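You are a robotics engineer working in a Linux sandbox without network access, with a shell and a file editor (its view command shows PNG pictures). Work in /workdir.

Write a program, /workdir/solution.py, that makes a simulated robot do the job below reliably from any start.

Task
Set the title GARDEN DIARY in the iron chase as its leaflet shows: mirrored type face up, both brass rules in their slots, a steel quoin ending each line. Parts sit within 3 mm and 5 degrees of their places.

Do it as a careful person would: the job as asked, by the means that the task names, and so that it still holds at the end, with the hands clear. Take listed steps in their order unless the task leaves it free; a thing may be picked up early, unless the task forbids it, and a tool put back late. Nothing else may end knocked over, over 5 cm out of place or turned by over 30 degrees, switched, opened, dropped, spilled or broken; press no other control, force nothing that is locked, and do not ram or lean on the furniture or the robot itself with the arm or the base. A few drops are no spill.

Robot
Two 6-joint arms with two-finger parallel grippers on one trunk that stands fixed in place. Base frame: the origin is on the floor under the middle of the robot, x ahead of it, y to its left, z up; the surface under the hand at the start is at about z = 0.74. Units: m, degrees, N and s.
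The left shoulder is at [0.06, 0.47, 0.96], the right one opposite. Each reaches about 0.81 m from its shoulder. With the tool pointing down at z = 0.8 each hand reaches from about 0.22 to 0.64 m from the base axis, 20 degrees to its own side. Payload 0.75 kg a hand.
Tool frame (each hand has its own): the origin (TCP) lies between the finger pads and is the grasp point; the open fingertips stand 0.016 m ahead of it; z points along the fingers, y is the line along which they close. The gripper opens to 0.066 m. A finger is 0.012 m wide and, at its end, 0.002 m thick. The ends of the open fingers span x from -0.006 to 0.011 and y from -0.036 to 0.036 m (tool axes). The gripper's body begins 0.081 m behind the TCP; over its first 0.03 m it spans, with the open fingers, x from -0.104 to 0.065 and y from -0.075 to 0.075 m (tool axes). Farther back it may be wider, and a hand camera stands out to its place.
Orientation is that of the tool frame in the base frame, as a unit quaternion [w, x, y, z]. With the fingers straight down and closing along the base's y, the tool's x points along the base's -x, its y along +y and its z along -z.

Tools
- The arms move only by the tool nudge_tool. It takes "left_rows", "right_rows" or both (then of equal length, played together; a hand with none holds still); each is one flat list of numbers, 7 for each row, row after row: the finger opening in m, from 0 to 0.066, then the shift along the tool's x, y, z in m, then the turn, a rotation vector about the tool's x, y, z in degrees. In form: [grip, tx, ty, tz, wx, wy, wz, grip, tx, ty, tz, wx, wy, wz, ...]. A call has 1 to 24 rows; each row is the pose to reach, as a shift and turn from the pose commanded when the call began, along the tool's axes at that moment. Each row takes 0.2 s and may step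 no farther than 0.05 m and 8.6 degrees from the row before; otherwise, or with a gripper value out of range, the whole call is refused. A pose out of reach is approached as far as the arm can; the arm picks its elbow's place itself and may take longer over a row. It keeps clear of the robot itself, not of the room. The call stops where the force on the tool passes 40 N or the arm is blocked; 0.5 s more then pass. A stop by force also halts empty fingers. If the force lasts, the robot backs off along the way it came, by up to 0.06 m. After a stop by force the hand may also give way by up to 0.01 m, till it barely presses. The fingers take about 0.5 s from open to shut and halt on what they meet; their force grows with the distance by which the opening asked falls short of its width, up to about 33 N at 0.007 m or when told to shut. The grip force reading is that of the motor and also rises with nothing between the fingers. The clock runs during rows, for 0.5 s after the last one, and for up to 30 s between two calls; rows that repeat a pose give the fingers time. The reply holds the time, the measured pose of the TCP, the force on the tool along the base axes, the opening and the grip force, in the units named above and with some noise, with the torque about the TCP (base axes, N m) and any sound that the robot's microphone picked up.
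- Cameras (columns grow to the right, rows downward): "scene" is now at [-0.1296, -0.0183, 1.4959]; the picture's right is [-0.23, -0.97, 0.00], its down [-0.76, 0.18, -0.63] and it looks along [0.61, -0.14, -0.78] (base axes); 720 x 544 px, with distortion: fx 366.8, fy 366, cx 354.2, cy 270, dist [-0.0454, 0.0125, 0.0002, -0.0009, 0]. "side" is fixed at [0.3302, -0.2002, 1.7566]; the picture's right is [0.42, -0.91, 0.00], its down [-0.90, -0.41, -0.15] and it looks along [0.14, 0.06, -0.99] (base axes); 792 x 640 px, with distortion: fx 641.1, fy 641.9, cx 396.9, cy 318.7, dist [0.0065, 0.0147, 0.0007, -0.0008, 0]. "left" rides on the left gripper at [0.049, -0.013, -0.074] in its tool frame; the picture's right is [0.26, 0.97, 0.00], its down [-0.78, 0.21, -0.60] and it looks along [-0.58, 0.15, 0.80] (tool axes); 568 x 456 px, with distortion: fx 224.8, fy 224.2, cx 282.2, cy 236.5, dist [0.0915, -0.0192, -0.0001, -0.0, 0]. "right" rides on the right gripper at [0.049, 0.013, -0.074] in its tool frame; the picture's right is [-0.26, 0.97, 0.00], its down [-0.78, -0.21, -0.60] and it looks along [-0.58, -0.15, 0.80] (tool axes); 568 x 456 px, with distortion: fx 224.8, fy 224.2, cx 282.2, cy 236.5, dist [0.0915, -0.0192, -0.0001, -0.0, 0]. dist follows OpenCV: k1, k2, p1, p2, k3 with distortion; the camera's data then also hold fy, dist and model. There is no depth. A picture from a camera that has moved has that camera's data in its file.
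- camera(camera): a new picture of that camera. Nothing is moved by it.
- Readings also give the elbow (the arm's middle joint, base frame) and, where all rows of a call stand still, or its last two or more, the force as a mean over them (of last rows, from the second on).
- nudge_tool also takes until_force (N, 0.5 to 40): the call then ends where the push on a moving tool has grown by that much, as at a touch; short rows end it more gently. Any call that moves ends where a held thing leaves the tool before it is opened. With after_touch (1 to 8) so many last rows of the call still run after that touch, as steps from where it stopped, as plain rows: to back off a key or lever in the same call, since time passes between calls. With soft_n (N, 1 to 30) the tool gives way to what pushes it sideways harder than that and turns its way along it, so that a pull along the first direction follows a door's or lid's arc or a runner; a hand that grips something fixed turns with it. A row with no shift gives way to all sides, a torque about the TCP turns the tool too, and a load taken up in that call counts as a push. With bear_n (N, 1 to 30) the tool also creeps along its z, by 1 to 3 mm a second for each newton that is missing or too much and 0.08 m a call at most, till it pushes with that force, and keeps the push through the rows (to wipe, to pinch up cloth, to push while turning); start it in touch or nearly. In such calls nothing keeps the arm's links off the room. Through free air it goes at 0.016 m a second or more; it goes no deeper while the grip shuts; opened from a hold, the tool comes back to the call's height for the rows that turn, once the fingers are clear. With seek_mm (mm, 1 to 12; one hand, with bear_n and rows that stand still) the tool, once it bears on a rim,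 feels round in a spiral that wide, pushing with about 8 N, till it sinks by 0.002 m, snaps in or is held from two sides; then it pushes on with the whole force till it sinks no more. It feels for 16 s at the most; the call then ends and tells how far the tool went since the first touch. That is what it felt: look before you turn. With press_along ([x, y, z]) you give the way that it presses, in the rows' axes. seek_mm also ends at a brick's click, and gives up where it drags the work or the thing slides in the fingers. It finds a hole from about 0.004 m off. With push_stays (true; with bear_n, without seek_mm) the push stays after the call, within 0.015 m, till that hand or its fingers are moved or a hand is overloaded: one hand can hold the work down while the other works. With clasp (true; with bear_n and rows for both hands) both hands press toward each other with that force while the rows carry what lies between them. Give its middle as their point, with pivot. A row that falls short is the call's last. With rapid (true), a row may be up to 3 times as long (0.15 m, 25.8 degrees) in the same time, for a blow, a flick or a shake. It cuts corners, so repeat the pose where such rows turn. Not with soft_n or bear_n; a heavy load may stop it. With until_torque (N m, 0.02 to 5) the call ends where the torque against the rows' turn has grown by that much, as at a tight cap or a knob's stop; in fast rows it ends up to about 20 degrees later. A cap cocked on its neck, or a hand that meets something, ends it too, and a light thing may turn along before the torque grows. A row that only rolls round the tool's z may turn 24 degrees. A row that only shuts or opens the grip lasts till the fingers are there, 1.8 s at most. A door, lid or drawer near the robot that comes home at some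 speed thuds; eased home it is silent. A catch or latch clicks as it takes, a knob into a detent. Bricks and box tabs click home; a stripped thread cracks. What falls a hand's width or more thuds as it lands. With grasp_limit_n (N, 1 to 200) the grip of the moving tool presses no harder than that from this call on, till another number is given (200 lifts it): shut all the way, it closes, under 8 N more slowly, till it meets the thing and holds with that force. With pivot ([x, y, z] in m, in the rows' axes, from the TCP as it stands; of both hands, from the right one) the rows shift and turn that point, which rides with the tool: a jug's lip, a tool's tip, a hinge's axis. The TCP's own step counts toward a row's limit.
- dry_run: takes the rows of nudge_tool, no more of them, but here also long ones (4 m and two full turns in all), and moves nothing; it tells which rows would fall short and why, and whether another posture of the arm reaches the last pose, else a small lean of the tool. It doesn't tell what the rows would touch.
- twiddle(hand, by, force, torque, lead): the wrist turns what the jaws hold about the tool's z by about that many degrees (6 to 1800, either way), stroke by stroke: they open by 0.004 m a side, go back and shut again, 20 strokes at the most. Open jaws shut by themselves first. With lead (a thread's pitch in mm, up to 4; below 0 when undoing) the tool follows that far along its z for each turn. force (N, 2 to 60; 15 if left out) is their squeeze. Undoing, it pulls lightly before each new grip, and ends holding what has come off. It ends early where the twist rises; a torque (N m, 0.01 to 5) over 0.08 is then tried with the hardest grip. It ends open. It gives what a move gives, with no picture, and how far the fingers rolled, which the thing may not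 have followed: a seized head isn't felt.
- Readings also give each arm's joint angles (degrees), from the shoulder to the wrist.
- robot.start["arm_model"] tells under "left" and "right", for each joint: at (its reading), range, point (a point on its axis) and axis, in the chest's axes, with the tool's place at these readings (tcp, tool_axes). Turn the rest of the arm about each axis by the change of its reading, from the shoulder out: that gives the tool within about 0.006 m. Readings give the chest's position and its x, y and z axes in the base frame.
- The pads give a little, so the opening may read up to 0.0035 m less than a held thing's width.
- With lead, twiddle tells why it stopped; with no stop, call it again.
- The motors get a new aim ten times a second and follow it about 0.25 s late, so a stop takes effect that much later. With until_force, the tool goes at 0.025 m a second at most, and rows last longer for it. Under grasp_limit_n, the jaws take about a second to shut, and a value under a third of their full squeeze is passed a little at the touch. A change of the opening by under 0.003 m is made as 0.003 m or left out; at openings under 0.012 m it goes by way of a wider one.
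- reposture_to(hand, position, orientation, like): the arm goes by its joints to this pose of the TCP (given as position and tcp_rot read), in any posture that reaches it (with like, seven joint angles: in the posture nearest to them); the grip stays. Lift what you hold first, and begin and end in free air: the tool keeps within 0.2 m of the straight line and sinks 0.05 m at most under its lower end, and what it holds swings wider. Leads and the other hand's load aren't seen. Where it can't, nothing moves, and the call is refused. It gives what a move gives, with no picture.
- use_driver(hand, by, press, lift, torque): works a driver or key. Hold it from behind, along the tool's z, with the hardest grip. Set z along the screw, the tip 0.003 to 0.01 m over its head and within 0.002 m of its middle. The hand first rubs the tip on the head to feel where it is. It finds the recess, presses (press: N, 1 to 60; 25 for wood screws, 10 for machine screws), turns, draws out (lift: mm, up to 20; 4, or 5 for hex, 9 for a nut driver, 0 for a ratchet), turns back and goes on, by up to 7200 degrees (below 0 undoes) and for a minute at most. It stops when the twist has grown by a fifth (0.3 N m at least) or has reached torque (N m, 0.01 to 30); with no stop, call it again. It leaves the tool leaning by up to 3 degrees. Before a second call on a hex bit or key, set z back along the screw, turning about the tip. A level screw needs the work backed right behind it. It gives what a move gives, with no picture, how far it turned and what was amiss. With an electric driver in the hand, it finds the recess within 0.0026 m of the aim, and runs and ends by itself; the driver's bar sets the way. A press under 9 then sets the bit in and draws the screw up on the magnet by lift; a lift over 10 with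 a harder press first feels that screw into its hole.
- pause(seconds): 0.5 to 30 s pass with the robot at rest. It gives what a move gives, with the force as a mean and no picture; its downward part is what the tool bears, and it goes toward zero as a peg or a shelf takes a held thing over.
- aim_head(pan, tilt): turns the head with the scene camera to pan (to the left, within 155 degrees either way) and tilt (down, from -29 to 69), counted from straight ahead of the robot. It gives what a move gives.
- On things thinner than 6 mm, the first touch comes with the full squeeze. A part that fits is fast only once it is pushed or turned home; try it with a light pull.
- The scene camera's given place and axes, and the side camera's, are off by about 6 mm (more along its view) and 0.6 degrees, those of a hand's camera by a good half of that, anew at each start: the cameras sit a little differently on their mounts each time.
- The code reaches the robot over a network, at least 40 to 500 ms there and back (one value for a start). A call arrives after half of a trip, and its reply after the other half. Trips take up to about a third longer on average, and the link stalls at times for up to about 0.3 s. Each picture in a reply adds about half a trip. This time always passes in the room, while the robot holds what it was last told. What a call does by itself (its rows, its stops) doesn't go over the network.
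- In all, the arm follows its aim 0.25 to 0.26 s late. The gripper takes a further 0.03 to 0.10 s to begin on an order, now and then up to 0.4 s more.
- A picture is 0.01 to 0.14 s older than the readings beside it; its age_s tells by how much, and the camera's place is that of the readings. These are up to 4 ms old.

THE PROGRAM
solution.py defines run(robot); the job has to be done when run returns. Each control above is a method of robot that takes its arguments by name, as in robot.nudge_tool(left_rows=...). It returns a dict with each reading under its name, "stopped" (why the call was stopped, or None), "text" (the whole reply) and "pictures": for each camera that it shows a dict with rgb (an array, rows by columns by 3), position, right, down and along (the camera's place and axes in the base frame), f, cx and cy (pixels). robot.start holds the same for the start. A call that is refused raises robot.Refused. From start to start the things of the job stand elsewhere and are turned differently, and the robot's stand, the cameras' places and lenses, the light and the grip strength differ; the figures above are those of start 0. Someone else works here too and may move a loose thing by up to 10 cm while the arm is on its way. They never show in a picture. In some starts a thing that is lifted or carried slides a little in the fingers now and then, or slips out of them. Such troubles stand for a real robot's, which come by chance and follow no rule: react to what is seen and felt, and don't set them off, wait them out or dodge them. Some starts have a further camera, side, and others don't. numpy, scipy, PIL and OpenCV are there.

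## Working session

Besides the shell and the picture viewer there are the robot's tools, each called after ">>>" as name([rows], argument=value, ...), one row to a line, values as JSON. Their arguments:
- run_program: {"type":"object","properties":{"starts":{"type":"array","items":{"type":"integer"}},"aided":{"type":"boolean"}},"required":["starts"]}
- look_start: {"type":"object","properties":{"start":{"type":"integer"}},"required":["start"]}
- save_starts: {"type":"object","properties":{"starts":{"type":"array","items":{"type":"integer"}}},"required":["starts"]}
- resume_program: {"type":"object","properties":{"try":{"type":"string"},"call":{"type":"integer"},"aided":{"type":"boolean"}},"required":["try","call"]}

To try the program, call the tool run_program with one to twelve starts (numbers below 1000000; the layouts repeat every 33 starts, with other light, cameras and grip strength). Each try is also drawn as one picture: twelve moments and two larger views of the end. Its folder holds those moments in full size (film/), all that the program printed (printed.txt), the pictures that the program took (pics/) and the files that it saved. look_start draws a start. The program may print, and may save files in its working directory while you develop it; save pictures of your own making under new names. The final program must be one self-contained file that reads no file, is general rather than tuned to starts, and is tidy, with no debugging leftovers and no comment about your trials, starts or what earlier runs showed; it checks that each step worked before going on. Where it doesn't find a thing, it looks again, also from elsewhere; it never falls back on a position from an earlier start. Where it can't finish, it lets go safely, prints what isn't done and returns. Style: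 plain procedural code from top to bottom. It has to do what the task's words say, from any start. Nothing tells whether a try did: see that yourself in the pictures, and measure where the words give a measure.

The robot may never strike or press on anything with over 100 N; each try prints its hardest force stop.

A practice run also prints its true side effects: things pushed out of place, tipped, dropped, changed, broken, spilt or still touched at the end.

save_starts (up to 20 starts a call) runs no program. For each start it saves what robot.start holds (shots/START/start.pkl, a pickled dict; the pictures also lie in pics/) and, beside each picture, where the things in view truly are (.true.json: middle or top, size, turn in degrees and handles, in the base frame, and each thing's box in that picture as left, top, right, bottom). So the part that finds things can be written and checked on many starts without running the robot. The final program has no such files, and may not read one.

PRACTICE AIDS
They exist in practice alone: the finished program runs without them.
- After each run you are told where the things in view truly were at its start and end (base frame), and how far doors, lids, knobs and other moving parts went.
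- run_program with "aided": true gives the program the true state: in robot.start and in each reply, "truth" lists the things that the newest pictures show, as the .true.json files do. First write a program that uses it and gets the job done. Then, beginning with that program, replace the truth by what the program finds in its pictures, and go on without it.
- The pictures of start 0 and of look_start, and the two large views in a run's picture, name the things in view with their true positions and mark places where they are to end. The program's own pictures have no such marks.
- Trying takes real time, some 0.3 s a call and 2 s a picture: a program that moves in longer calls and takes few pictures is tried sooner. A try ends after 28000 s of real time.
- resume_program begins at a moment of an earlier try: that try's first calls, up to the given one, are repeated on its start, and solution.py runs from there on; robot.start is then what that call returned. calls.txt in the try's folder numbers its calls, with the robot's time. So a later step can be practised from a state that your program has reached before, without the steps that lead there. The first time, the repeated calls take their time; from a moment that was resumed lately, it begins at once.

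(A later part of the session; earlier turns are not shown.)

View /workdir/tmp/a1.png

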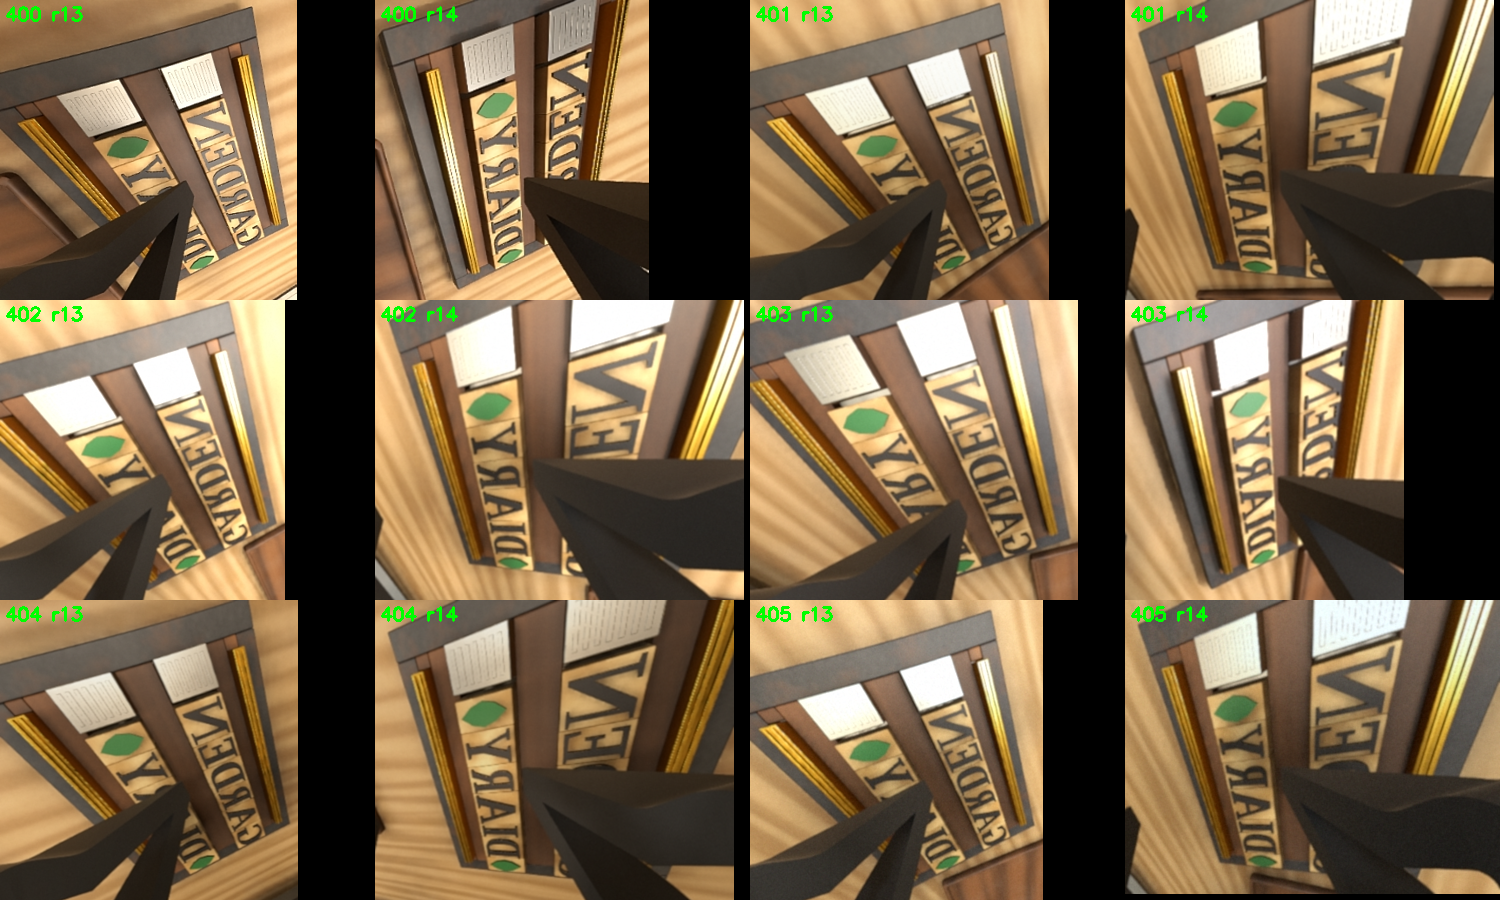

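View /workdir/tmp/a2.png

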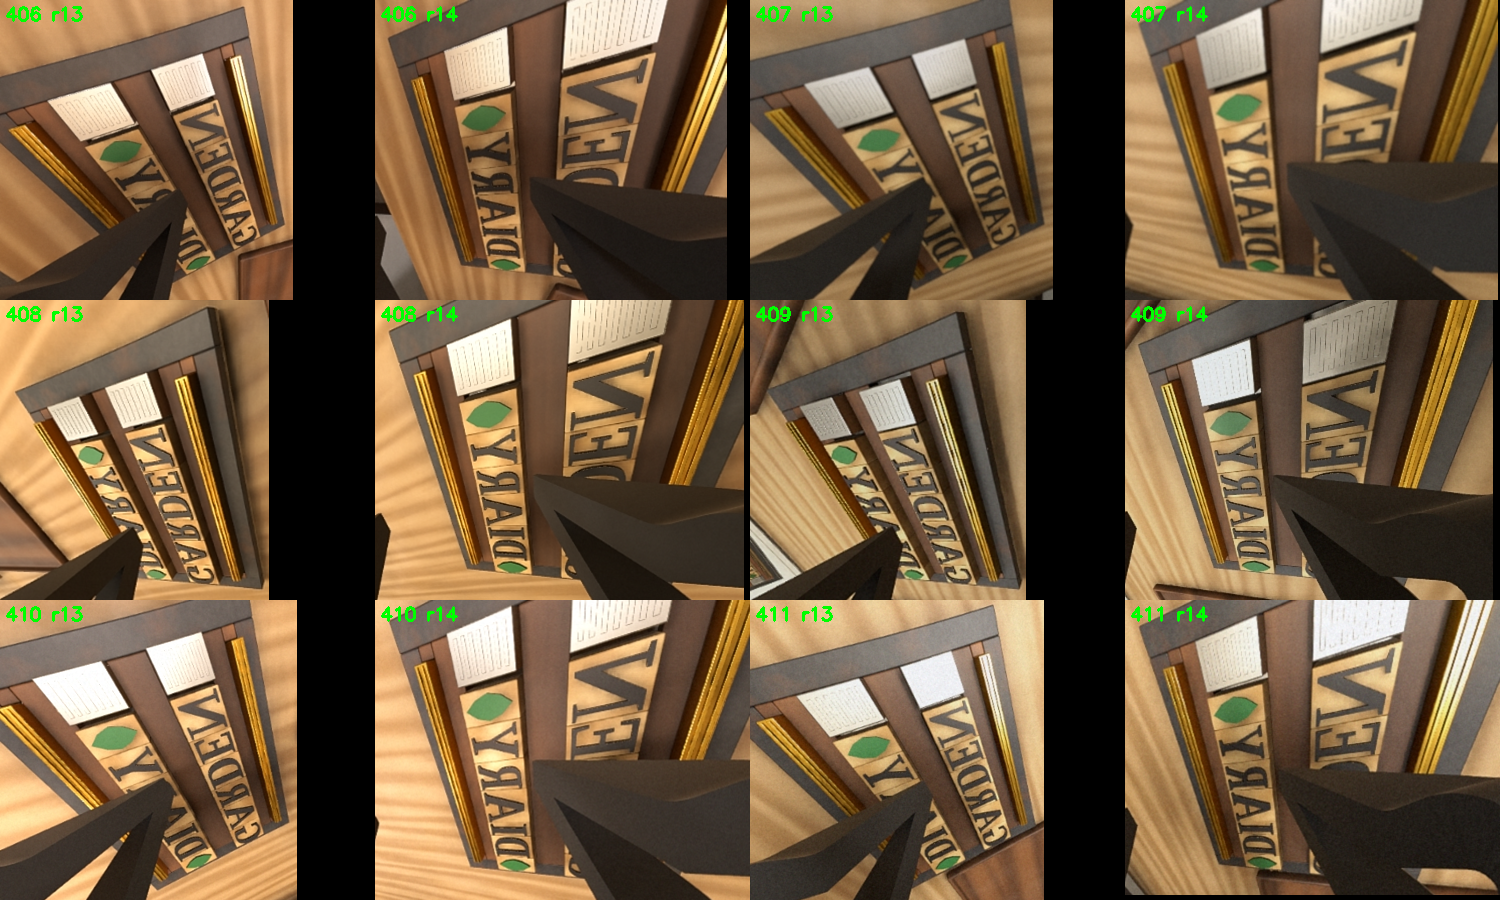

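View /workdir/runs/045_start407/film.png

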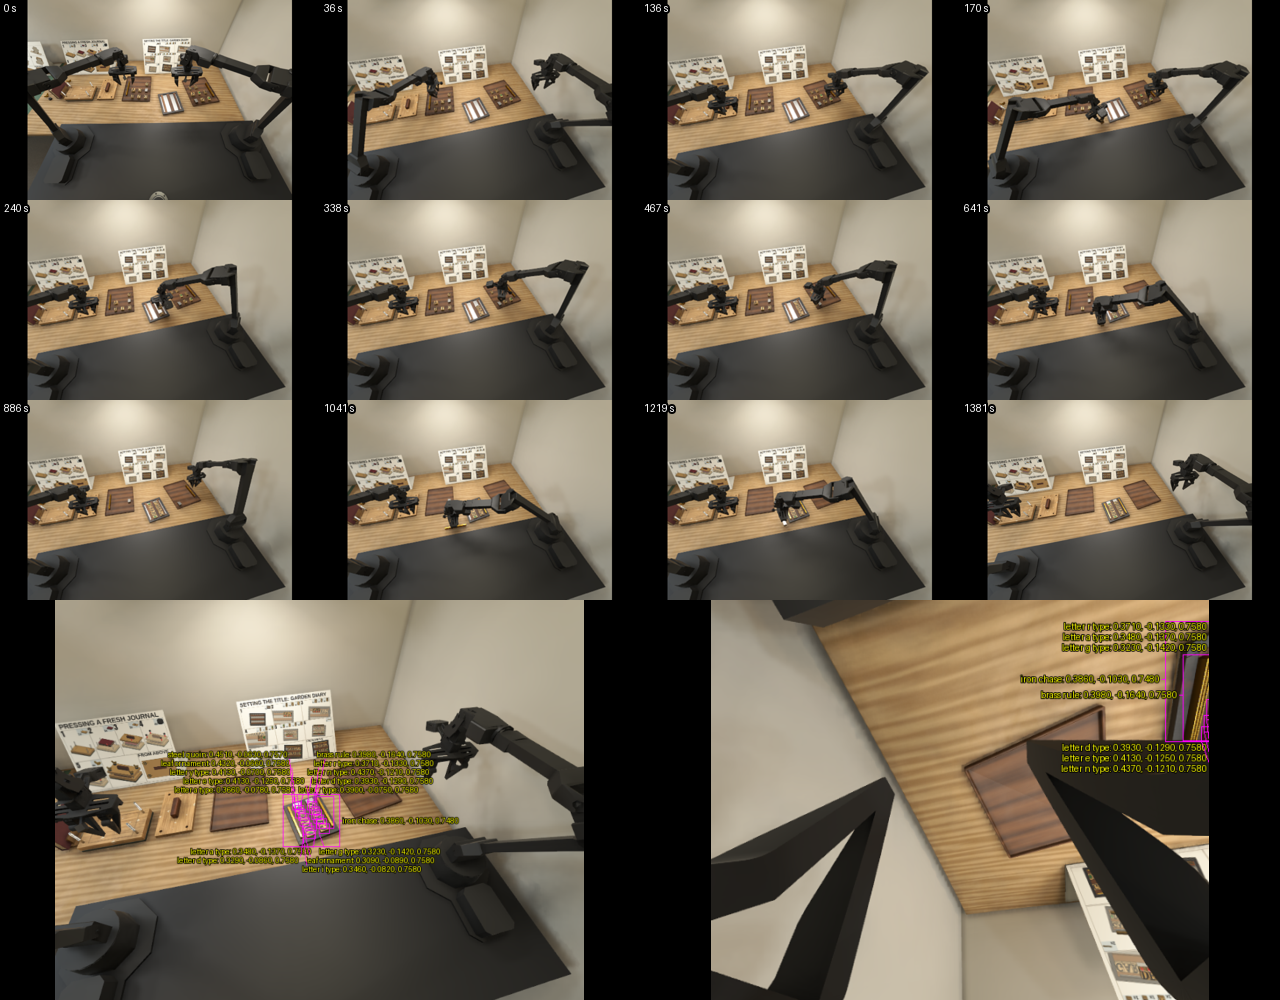

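```bash
cd /workdir && cat src/70_chase.py src/80_setting.py src/90_run.py
```

```text
# ---------------------------------------------------------------- the chase

@functools.cache
def places(spread=True):
    """The parts in the leaflet's order, as (kind, pose in the chase). A line is spread evenly, or pushed up to its start."""
    parts = [("rule", shift(0, side * np.mean(SLOT), BED)) for side in (1, -1)]
    for line, y in zip(LINES, np.array([1, -1]) * np.mean(CHANNEL)):
        widths = np.array([WIDTHS[kind] for kind in line])
        gap = spread * (2 * INNER[0] - widths.sum()) / (len(line) + 1)
        parts += [(kind, shift(x, y, BED)) for kind, x in zip(line, INNER[0] - np.cumsum(widths + gap) + widths / 2)]
    return sorted(parts, key=lambda part: {"rule": 1, "quoin": 2}.get(part[0], 0))


def set_parts_model(but=None):
    return [box for index, T in WORLD["set"].items() if index != but for box in placed(part_model(places()[index][0]), T)]


def measure_chase(view, held=(), expected=False):
    """Measures the chase in a hand's picture, near where it was last seen. Returns whether it is there.

    Its long edges agree also after a shift along them, so a share of the edges across it has to agree too.
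    Less has to agree where it is expected, because it has only just been seen or touched."""
    last = WORLD["chase"]
    guess = flat(*last[:3, 3], yaw_of(last))
    fit = fit_model(view, inverse(view["T"]) @ guess, chase_model(), (0.006, 0.006, 0.002, 0.008, 0.008, 0.06), (10, 5, 2),
                    set_parts_model() + placed(held, inverse(guess)), spacing=0.003)
    ends = np.abs(fit["directions"][:, 1]) > 0.9
    least_share, least_count, least_ends = (0.33, 35, 0.15) if expected else (0.42, 55, 0.36)
    if fit["share"] < least_share or fit["count"] < least_count or (ends.sum() >= 10 and share_of(fit, ends) < least_ends):
        return False
    WORLD["chase"] = view["T"] @ fit["T"]
    return True


def find_chase(held=()):
    """Looks for the chase with the right hand's camera, from farther off each time; held is a model in the tool's frame."""
    for distance, aside in ((0.22, 0), (0.27, 40), (0.3, -40), (0.34, 80), (0.34, -80)):
        last = WORLD["chase"]
        T = viewpoint("right", last[:3, 3], from_shoulder("right", last[:3, 3])[1] + aside, 0, distance)
        if T is None or not travel("right", T):
            continue
        view = look("right")
        xs, ys = (np.arange(-0.26, 0.26, 0.005) + middle for middle in last[:2, 3])
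        matches = scan(view, "chase", xs, ys, TABLE + FRAME, 0.25)[:5]
        guesses = [flat(x, y, TABLE, yaw_of(last) + wrap(yaw - yaw_of(last), 180)) for _, _, x, y, yaw in matches]
        for guess in [last, *guesses, last @ shift(0.012), last @ shift(-0.012)]:
            WORLD["chase"] = guess
            if all(measure_chase(view, placed(held, tool_pose("right"))) for _ in range(2)):
                return
        WORLD["chase"] = last
    raise Trouble("the chase was not found")


def workable(chase, spare):
    """Whether the right hand reaches every place of the chase at this pose."""
    return all(reachable("right", chase @ places()[i][1] @ grip(places()[i][0]), spare) for i in (0, 6, 13, 14, 15, 16))


def working_place():
    """The nearest pose to which the chase slides freely and where it is well in the right hand's reach, or None."""
    chase = WORLD["chase"]
    things = footprints() + [(tray, np.array(TRAY) / 2) for tray in WORLD["trays"].values()]
    rim, choices = apply(chase, outline(OUTER, 0.012)), []
    for x in np.arange(0.33, 0.52, 0.01):
        for y in np.arange(-0.26, -0.04, 0.01):
            way = np.array([x, y, chase[2, 3]]) - chase[:3, 3]
            swept = np.vstack([rim + share * way for share in np.linspace(0.15, 1, 8)])
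            room = min(swept[:, 0].min() - TABLE_EDGE, *(clearance(swept, *thing) for thing in things))
            reach = from_shoulder("right", (x, y))[0]
            choices.append((np.linalg.norm(way) + 2 * max(reach - 0.47, 0) + 8 * max(0.012 - room, 0), *way))
    moved = (shift(*way) @ chase for _, *way in sorted(choices))
    return next((T for T in moved if workable(T, 3)), None)


def handles(way):
    """Reachable poses for pinching the chase's rim and drawing it that way, as (pose of the tool, opening)."""
    chase, ahead = WORLD["chase"], way / np.linalg.norm(way)
    rims = [(flat((INNER[0] + OUTER[0]) / 2, side * np.mean(CHANNEL), BED, 90), OUTER[0] - INNER[0]) for side in (-1, 1)]
    rims += [(flat(x, (CHANNEL[1] + OUTER[1]) / 2, BED), OUTER[1] - CHANNEL[1]) for x in np.arange(-0.06, 0.061, 0.015)]
    things = footprints() + [(chase @ T, np.array(SIZE[places()[index][0]]) / 2) for index, T in WORLD["set"].items()]
    choices = []
    for rim, width in [(chase @ spin("z", half) @ rim, width) for half in (0, 180) for rim, width in rims]:
        lever = rim[:3, 3] - chase[:3, 3]
        askew = abs(np.cross(lever, ahead)[2]) + max(0, -lever @ ahead) + 0.06 * abs(rim[:3, 0] @ ahead)
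        choices += [(askew + 0.003 * lean, *rim[:3, 3], yaw_of(rim), width + 0.016, lean) for lean in (0, 8, 16, 24, 32)]
    for _, x, y, z, along, opening, lean in sorted(choices):
        bearing = from_shoulder("right", (x, y))[1]
        for yaw in sorted(along + np.array([0, 180]), key=lambda yaw: abs(wrap(yaw - bearing))):
            T = flat(x, y, z, bearing) @ spin("y", -lean) @ spin("z", yaw - bearing) @ DOWN @ shift(*-PINCH)
            if all(reachable("right", U, 1) for U in (T, lifted(T), shift(*way) @ T)) and hand_room(T, opening, things) > 0.002:
                yield T, opening


def drag(T, way, opening):
    """Pinches the chase's rim at the pose T and slides the chase that way, the fingertips resting on its bed."""
    lead = np.array([0, 0, -0.006])
    if not move("right", shift(*lead) @ T, stride=0.005) or off_by("right", T) > 0.008:
        return
    move("right", opening=0)
    T = tool_pose("right")
    for share in [*np.linspace(0, 1, int(np.linalg.norm(way) / 0.025) + 2)[1:], 1]:
        wanted = shift(*share * way) @ T
        if ARMS["right"]["gap"] < 0.008 or not move("right", shift(*lead) @ wanted, stride=0.008, dwell=1):
            break
        lead = np.clip(lead + 0.8 * (wanted - tool_pose("right"))[:3, 3], (-0.04, -0.04, -0.01), (0.04, 0.04, -0.005))
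    here = tool_pose("right")
    WORLD["chase"] = shift(*(here - T)[:2, 3]) @ WORLD["chase"]
    move("right", here)
    move("right", opening=opening - 0.006)


def draw_chase_near():
    """Slides the chase, which has just been measured, over the table till the right hand reaches all of it."""
    for _ in range(7):
        goal = None if workable(WORLD["chase"], 2) else working_place()
        way = None if goal is None else goal[:3, 3] - WORLD["chase"][:3, 3]
        handle = None if goal is None else next(handles(way), None)
        if handle is None:
            break
        from_chase, opening = inverse(WORLD["chase"]) @ handle[0], handle[1]
        if travel("right", shift(z=0.035) @ handle[0], opening) and measure_chase(look("right"), expected=True):
            drag(WORLD["chase"] @ from_chase, way, opening)
        find_chase()
    if not workable(WORLD["chase"], 0):
        raise Trouble("the chase could not be drawn into reach")
# ---------------------------------------------------------------- setting a part in the chase

def measure_held(view, kind, hold):
    """The grip as the right hand's picture shows it; a part may have slid in the fingers.

    A rule shows too little of itself from there. It is pressed level in its slot instead."""
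    if kind == "rule":
        return hold
    seen = inverse(hold @ ARMS["right"]["mount"])
    near, far = (fit_model(view, seen, part_model(kind), leeway, reaches, ground=FURNITURE[0], spacing=0.001) for leeway, reaches in (
        ((0.001, 0.0003, 0.001, 0.004, 0.015, 0.004), (5, 3, 2)), ((0.005, 0.0003, 0.005, 0.004, 0.15, 0.004), (16, 10, 5, 2))))
    fit = far if far["share"] > near["share"] + 0.08 else near
    return centred(inverse(ARMS["right"]["mount"] @ fit["T"]), hold) if fit["share"] > 0.45 and fit["count"] > 30 else hold


def shoulder_side(seat):
    return np.sign(apply(inverse(seat), ARMS["right"]["points"][0])[1])


def way_in(index):
    """Poses of a part on its way into its place: tilted, one edge dips in and finds the wall, then the part finds its end.

    A step gives that edge's distance from the end and from the wall, its height over the strips (mm), roll and pitch.
    Where a distance is negative the arm gives way, so each step also works a few millimetres off."""
    kind, place = places(spread=False)[index]
    if kind == "rule":
        steps = ((10, 3.5, 4, 10, 4), (10, 3.5, -4, 10, 4), (10, -5, -5, 10, 4), (10, -4, -9, 4, 4), (-10, -3, -9, 4, 4),
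                 (-10, -3, -10, 4, 0), (-10, 0, -14, 0, 0), (11, 0, -14, 0, 0), (-9, 0, -14, 0, 0), (1, 0, -12, 0, 0))
    elif kind == "quoin":
        steps = ((8, 3.5, 4, 7, 0), (-3, 3.5, 4, 7, 0), (-3, 3.5, -5, 7, 0), (-3, -4, -6, 7, 0), (-2, -3, -8, 3, 0),
                 (0, 0, -8, 0, 0), (6, 0, -8, 0, 0), (4, 0, -13, 0, 0))
    else:
        steps = ((8, 3.5, 4, 7, 0), (8, 3.5, -5, 7, 0), (8, -4, -6, 7, 0), (7, -3, -8, 3, 0), (6, 0, -8, 0, 0),
                 (-2.5, 0, -8, 0, 0), (-1.5, 0, -13, 0, 0))
    seat = WORLD["chase"] @ place
    side = shoulder_side(seat)
    corner = np.array(SIZE[kind]) * (0.5, 0.5 * side, 0)
    return [seat @ shift(*corner + (-end / 1000, -side * wall / 1000, STRIP - BED + height / 1000))
            @ spin("x", -side * roll) @ spin("y", pitch) @ shift(*-corner) for end, wall, height, roll, pitch in steps]


def let_go(kind):
    here = tool_pose("right")
    move("right", here, opening=SIZE[kind][1] + 0.009)
    move("right", shift(z=0.04) @ here, stride=0.01)


def insert(index, hold):
    """Sets the part that the right hand holds and lets go of it. Returns whether it went home."""
    kind, place = places()[index]
    just_found = False
    for _ in range(6):
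        above = shift(z=0.018) @ way_in(index)[0] @ shift(x=-0.025 * (kind == "rule")) @ hold
        if not (travel("right", above) and holds("right", kind, hold)):
            return False
        view = look("right")
        hold = measure_held(view, kind, hold)
        held = placed(part_model(kind), inverse(hold))
        just_found = not (measure_chase(view, placed(held, tool_pose("right")), just_found) or just_found)
        if just_found:
            find_chase(held)
        if not workable(WORLD["chase"], -2):
            return False
        first, *rest = (T @ hold for T in way_in(index))
        if just_found or not (settle("right", first, 0.0015) and holds("right", kind, hold)):
            continue
        move("right", *rest, stride=0.002, dwell=1)
        along, _, height = (inverse(WORLD["chase"] @ place) @ tool_pose("right") @ inverse(hold))[:3, 3]
        if height < 0.002 and abs(along) < 0.0055 and holds("right", kind, hold):
            let_go(kind)
            return True
    return False


def measure_seat(view, index):
    """A set part's pose in the chase, from a picture in which the chase is measured, or None if it is not seen there."""
    kind, stood = places()[index][0], WORLD["set"][index]
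    leeway = (0.002, 0.0004, 0.004, 0.005, 0.06, 0.003) if kind == "rule" else (0.003, 0.002, 0.002, 0.03, 0.03, 0.05)
    fit = fit_model(view, inverse(view["T"]) @ WORLD["chase"] @ stood, part_model(kind), leeway,
                    (8, 4, 2), placed(chase_model() + set_parts_model(index), inverse(stood)), spacing=0.001)
    return inverse(WORLD["chase"]) @ view["T"] @ fit["T"] if fit["share"] > 0.45 and fit["count"] > 30 else None


def seated(index, T):
    kind, place = places()[index]
    corners = np.array(SIZE[kind]) * [[x, y, 1] for x in (-0.5, 0.5) for y in (-0.5, 0.5)]
    off = apply(T, corners) - apply(place, corners)
    return bool((np.abs(off[:, :2]) < (0.005, 0.0025)).all() and off[:, 2].max() < 0.004 and np.ptp(off[:, 2]) < 0.006)


def check_seat(index):
    """Looks at a set part, from other sides if need be, and notes where it stands. Returns whether it is seated.

    A rule is looked at aslant, so that its height shows."""
    kind, place = places()[index]
    side = shoulder_side(WORLD["chase"] @ place)
    slants = [spin("x", roll * side) @ shift(-back, 0, 0.08) for roll, back in ((-22, 0.03), (22, 0.03), (-12, 0.01), (12, 0.01))]
    stations = (WORLD["chase"] @ place @ T @ grip(kind) for T in [shift(z=0.04)] * (kind != "rule") + slants)
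    for T in itertools.islice((T for T in stations if reachable("right", T, -1)), 3):
        if off_by("right", T) > 0.01:
            travel("right", T, OPEN)
        view = look("right")
        seen = measure_seat(view, index) if measure_chase(view, expected=True) else None
        if seen is not None:
            along = min(seen[0, 3], places(spread=False)[index][1][0, 3])
            WORLD["set"][index] = shift(along, *place[1:3, 3]) if seated(index, seen) else seen
            if seated(index, seen):
                return True
    return False


def grip_again(index):
    """Shuts the right hand on a part that stands in the chase. Returns the grip, or None if the hand stays empty."""
    kind, stood = places()[index][0], WORLD["set"][index]
    from_chase = shift(*stood[:2, 3], max(stood[2, 3], BED)) @ grip(kind)
    for _ in range(3):
        if not travel("right", shift(z=HOVER) @ WORLD["chase"] @ from_chase, SIZE[kind][1] + 0.011):
            continue
        if not measure_chase(look("right"), expected=True):
            find_chase()
        elif settle("right", WORLD["chase"] @ from_chase, 0.002):
            hold = centred(inverse(WORLD["chase"] @ stood) @ tool_pose("right"), grip(kind))
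            if shut_on("right", kind, hold):
                return hold
            let_go(kind)
    return None
# ---------------------------------------------------------------- the job

def unset(kind):
    """How many parts of a kind are still to be set."""
    return sum(other == kind and index not in WORLD["set"] for index, (other, _) in enumerate(places()))


def next_grasp(kind):
    """A grasp of a part of this kind or, where none has room round it, of a part that stands in the way."""
    parts = known(kind)
    grasp = easiest_grasp(parts)
    if grasp is not None or not parts:
        return grasp
    near = [other for other in WORLD["loose"] if other["kind"] != kind and apart(other["T"], parts[0]["T"]) < 0.15]
    for other in sorted(near, key=lambda other: apart(other["T"], parts[0]["T"])):
        grasp = easiest_grasp(parts, [other]) and easiest_grasp([other])
        if grasp is not None:
            return grasp
    return None


def fetch(kind):
    """Brings a part of this kind into the right hand, in the plain grip. Returns that grip."""
    for attempt in range(30):
        search(kind, 1, WORLD["chase"][:3, 3])
        grasp = next_grasp(kind)
        if grasp is None and (attempt > 3 or not known(kind)):
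            raise Trouble(f"no {kind} was found within reach")
        if grasp is None:
            doubtful = known(kind)[0]
            forget(doubtful)
            search(kind, unset(kind), doubtful["T"][:3, 3], 0.25)
            continue
        hand, taken = grasp["hand"], grasp["part"]["kind"]
        hold = pick(grasp)
        if hold is not None and taken == "fallen rule":
            (hand, hold), taken = hand_over(hand, hold), "rule"
        elif hold is not None and grasp["plain"] and family(taken) == kind:
            if taken == kind and (kind != "quoin" or ridged(hold)):
                return hold
            roll_over(taken, hold)
            hold = None
        if hold is not None:
            put_down(hand, taken, hold)
        look_for_missing(family(taken), hand)
    raise Trouble(f"no {kind} could be taken")


def set_part(index, hold=None):
    """Sets one part, which may be in the hand already, and checks it; if it is not seated it is taken out and set anew."""
    kind = places()[index][0]
    for attempt in range(5):
        hold = fetch(kind) if hold is None else hold
        if insert(index, hold):
            WORLD["set"][index] = places(spread=kind == "quoin")[index][1]
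            if check_seat(index) or attempt >= 3:
                return
            hold = grip_again(index)
            del WORLD["set"][index]
        elif laden("right"):
            put_down("right", kind, hold)
            hold = None
            find_chase()
            draw_chase_near()
        else:
            hold = None
            look_for_missing(kind, "right")
    raise Trouble(f"the {kind} did not go in")


def mend(index):
    """Slides and presses a set type to its place; a rule or a quoin is taken out and set anew."""
    (kind, place), hold = places()[index], grip_again(index)
    if kind in GLYPHS and hold is not None:
        move("right", WORLD["chase"] @ place @ shift(-0.0015, 0, -0.001) @ hold, stride=0.001, dwell=1)
        let_go(kind)
        WORLD["set"][index] = place
    else:
        del WORLD["set"][index]
        set_part(index, hold)


def go_over_work():
    """Looks at all set parts once more and mends those that are off. Returns those that are still not seen seated.

    Setting has pushed the lines up to their starts, so their last types may have to be slid back."""
    off = [index for index, (kind, place) in enumerate(places())
           if not check_seat(index) or (kind in GLYPHS and WORLD["set"][index][0, 3] - place[0, 3] > 0.002)]
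    for index in reversed(off):
        mend(index)
    return [index for index in off if not check_seat(index)]


def prepare():
    """Finds the things, calibrates the arms and brings the chase into reach."""
    for hand in HANDS:
        park(hand)
    look_over_table()
    surveys = {hand: survey(hand) for hand in ("left", "right")}
    match_arms(surveys["left"])
    find_chase()
    for hand, views in surveys.items():
        views = [aligned(view) for view in views]
        measure_tray(hand, views)
        for view in views:
            note_parts_in(view)
    draw_chase_near()


def clear_hands():
    """Puts down what a hand still holds, on a free spot or else right under it, and takes both hands away."""
    for hand, arm in ARMS.items():
        if laden(hand) and arm["load"]:
            kind, hold = arm["load"]
            try:
                put_down(hand, kind, hold)
            except Trouble:
                move(hand, upright(tool_pose(hand) @ inverse(hold)) @ hold, stride=0.008)
        if arm["opening"] == 0:
            move(hand, opening=arm["gap"] + 0.01)
    for hand in HANDS:
        park(hand)


def run(robot):
    WORLD.update(robot=robot, working=None, trays={}, loose=[], missed=[], set={})
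    for hand in HANDS:
        set_up_arm(robot.start, hand)
    try:
        prepare()
        for index in range(len(places())):
            set_part(index)
        undone = go_over_work()
    except (Trouble, robot.Refused) as trouble:
        print(f"Stopped before the last check: {trouble}")
        undone = [index for index in range(len(places())) if index not in WORLD["set"]]
    clear_hands()
    if undone:
        print("Not set, or not seen seated:", ", ".join(f"{places()[index][0]} (part {index + 1})" for index in undone))
    else:
        print("All parts are set.")
```

```bash
cd /workdir && export OPENBLAS_NUM_THREADS=1 && ls runs/045_start404/pics | head -5 && python dev/tr.py 045_start404 385 400 | cut -c1-200 | head -60; cat src/30_find.py
```

```text
000_left.json
000_left.png
000_right.json
000_right.png
000_scene.json
388 < insert True
389 VIEW right
389 < chase True (401.4,-154.2,746.2|179.7 ln0.4)
389 < measure_seat (-71.6,27.5,6.8|0.1 ln1.1)
389 < check_seat True
389 < set_part None
389 > set_part 16
389 > fetch quoin
389 > search quoin 1
389 < search None
389 > pick right quoin(454.8,56.9,744.0|-94.5 ln0.0) ln30
393 VIEW right
393 < pick None
393 > search quoin 1
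393 < search None
393 > search quoin 1
393 < search None
393 > pick right upended quoin(453.8,49.5,743.9|-6.3 ln0.3) ln20
395 VIEW right
395 < pick None
395 > search quoin 1
395 < search None
395 > search quoin 1
395 < search None
395 > pick right quoin(449.7,50.4,753.7|83.3 ln0.6) ln21
397 VIEW right
399 < settle True
400 < pick (-8.5,0.0,26.8|180.0 ln159.9)
400 > put_down right quoin
# ---------------------------------------------------------------- finding things in a picture

def grid(xs, ys, z):
    return np.stack([*np.meshgrid(xs, ys), np.full((len(ys), len(xs)), z)], -1)


def overhead(view, xs, ys, z):
    """A level plane as seen from straight above, indexed by [y, x], and where the picture shows it."""
    points = apply(inverse(view["T"]), grid(xs, ys, z))
    pixels = project(view, points)
    shown = (sample(view["open"], pixels) > 0) & (np.hypot(points[..., 0], points[..., 1]) < 1.7 * points[..., 2])
    return sample(view["image"], pixels), shown


@functools.cache
def templates(kind, step):
    """A thing from above at many turns: its feature, the turns, the patterns and the weights of their pixels."""
    if kind == "chase":
        model, feature, rim, turns = chase_model(), greyness, 0.012, np.arange(0, 180, 3.0)
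    elif kind == "tray":
        model, feature, rim, turns = tray_model(), brightness, 0.024, np.arange(0, 180, 3.0)
    elif kind in GLYPHS:
        model, feature, rim, turns = part_model(kind), inkiness, -0.0003, np.arange(0, 360, 10.0)
    elif kind in TUMBLED:
        model, feature, rim, turns = part_model(kind), brightness, 0.005, np.arange(0, 180, 7.5)
    elif kind in QUOINS:
        model, feature, rim, turns = part_model(kind), greyness, 0.006, np.arange(0, 180, 7.5)
    else:
        model, feature, rim, turns = part_model(kind), yellowness, 0.010, np.arange(0, 180, 2.0)
    half = np.max([np.abs(box["T"][:2, 3]) + box["half"][:2] for box in model], 0) + rim
    radius = int(np.linalg.norm(half) / step) + 1
    fine = np.arange(-3 * radius, 3 * radius + 1) * step / 3
    points = grid(fine, fine, 0.0)
    colours = cast(np.array([0, 0, 10.0]), points.reshape(-1, 3) - [0, 0, 10.0], model, SHADE if kind in TUMBLED else TABLE_COLOUR)[0]
    weight = (np.abs(points[..., :2]) < half).all(-1).astype(np.float32)
    if kind == "chase":
        weight[(colours.reshape(points.shape) == BED_COLOURS[0]).all(-1) & (np.abs(points[..., 1]) < SLOT[0])] = 0
    pattern = feature(colours.reshape(points.shape)).astype(np.float32)
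    both = cv2.GaussianBlur(np.dstack([pattern * weight, weight]), (0, 0), 1.6)
    cells = grid(fine[::3], fine[::3], 0.0)
    turned = np.array([sample(both, (cells @ about("z", yaw))[..., :2] * 3 / step + 3 * radius) for yaw in turns])
    weights = (turned[..., 1] > 0.75).reshape(len(turns), -1).astype(np.float32)
    patterns = (turned[..., 0] / np.maximum(turned[..., 1], 0.1)).reshape(len(turns), -1)
    patterns = (patterns - (patterns * weights).sum(1, keepdims=True) / weights.sum(1, keepdims=True)) * weights
    return feature, turns, patterns / np.linalg.norm(patterns, axis=1, keepdims=True), weights


def scan(view, kind, xs, ys, z, least):
    """Template search on a level plane. Returns the local best matches as (score, kind, x, y, yaw), best first."""
    feature, turns, patterns, weights = templates(kind, round(xs[1] - xs[0], 5))
    colours, shown = overhead(view, xs, ys, z)
    if not shown.any():
        return []
    image = feature(colours)
    image = np.where(shown, image - np.median(image[shown]), 0).astype(np.float32)
    size = int(round(patterns.shape[1] ** 0.5))
    if kind in GLYPHS:
        shown &= cv2.blur(image ** 2, (size // 2, size // 2)) - cv2.blur(image, (size // 2, size // 2)) ** 2 > 0.1 ** 2
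    elif kind in TUMBLED:
        shown &= image > cv2.blur(image, (size, size)) + 0.02
    elif kind in SIZE:
        shown &= image > 0.18
    rows, columns = np.nonzero(shown)
    windows = np.lib.stride_tricks.sliding_window_view(np.pad(image, size // 2), (size, size))
    best, which, area = np.zeros(image.shape), np.zeros(image.shape, int), weights.sum(1)
    for first in range(0, len(rows), 1000):
        at = rows[first:first + 1000], columns[first:first + 1000]
        patches = windows[at].reshape(len(at[0]), -1)
        variance = patches ** 2 @ weights.T - (patches @ weights.T) ** 2 / area
        score = patches @ patterns.T / np.sqrt(np.maximum(variance, 0) + area * 0.03 ** 2)
        best[at], which[at] = score.max(1), score.argmax(1)
    peaks = np.argwhere((best > least) & (best == maximum_filter(best, max(5, size // 3))))
    return sorted(((best[i, j], kind, xs[j], ys[i], turns[which[i, j]]) for i, j in peaks), reverse=True)


def finger_points(points, side, opening):
    return (points + [0, opening / 2, 0]) * [1, side, 1]


def past_fingers(view, mount, opening, margin):
    """The pixels of a hand's camera that its fingers leave free."""
    free = np.ones(view["rgb"].shape[:2], np.uint8)
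    for side in (-1, 1):
        for piece in (np.vstack([FINGER_END, FINGER_ROOT]), KNUCKLE):
            corners = apply(inverse(mount), finger_points(piece, side, opening))
            lines = np.linspace(corners[:, None], corners[None], 6).reshape(-1, 3)
            cv2.fillConvexPoly(free, cv2.convexHull(project(view, lines).round().astype(np.int32)), 0)
    return cv2.erode(free, np.ones((2 * margin + 1,) * 2, np.uint8), borderValue=0)
```

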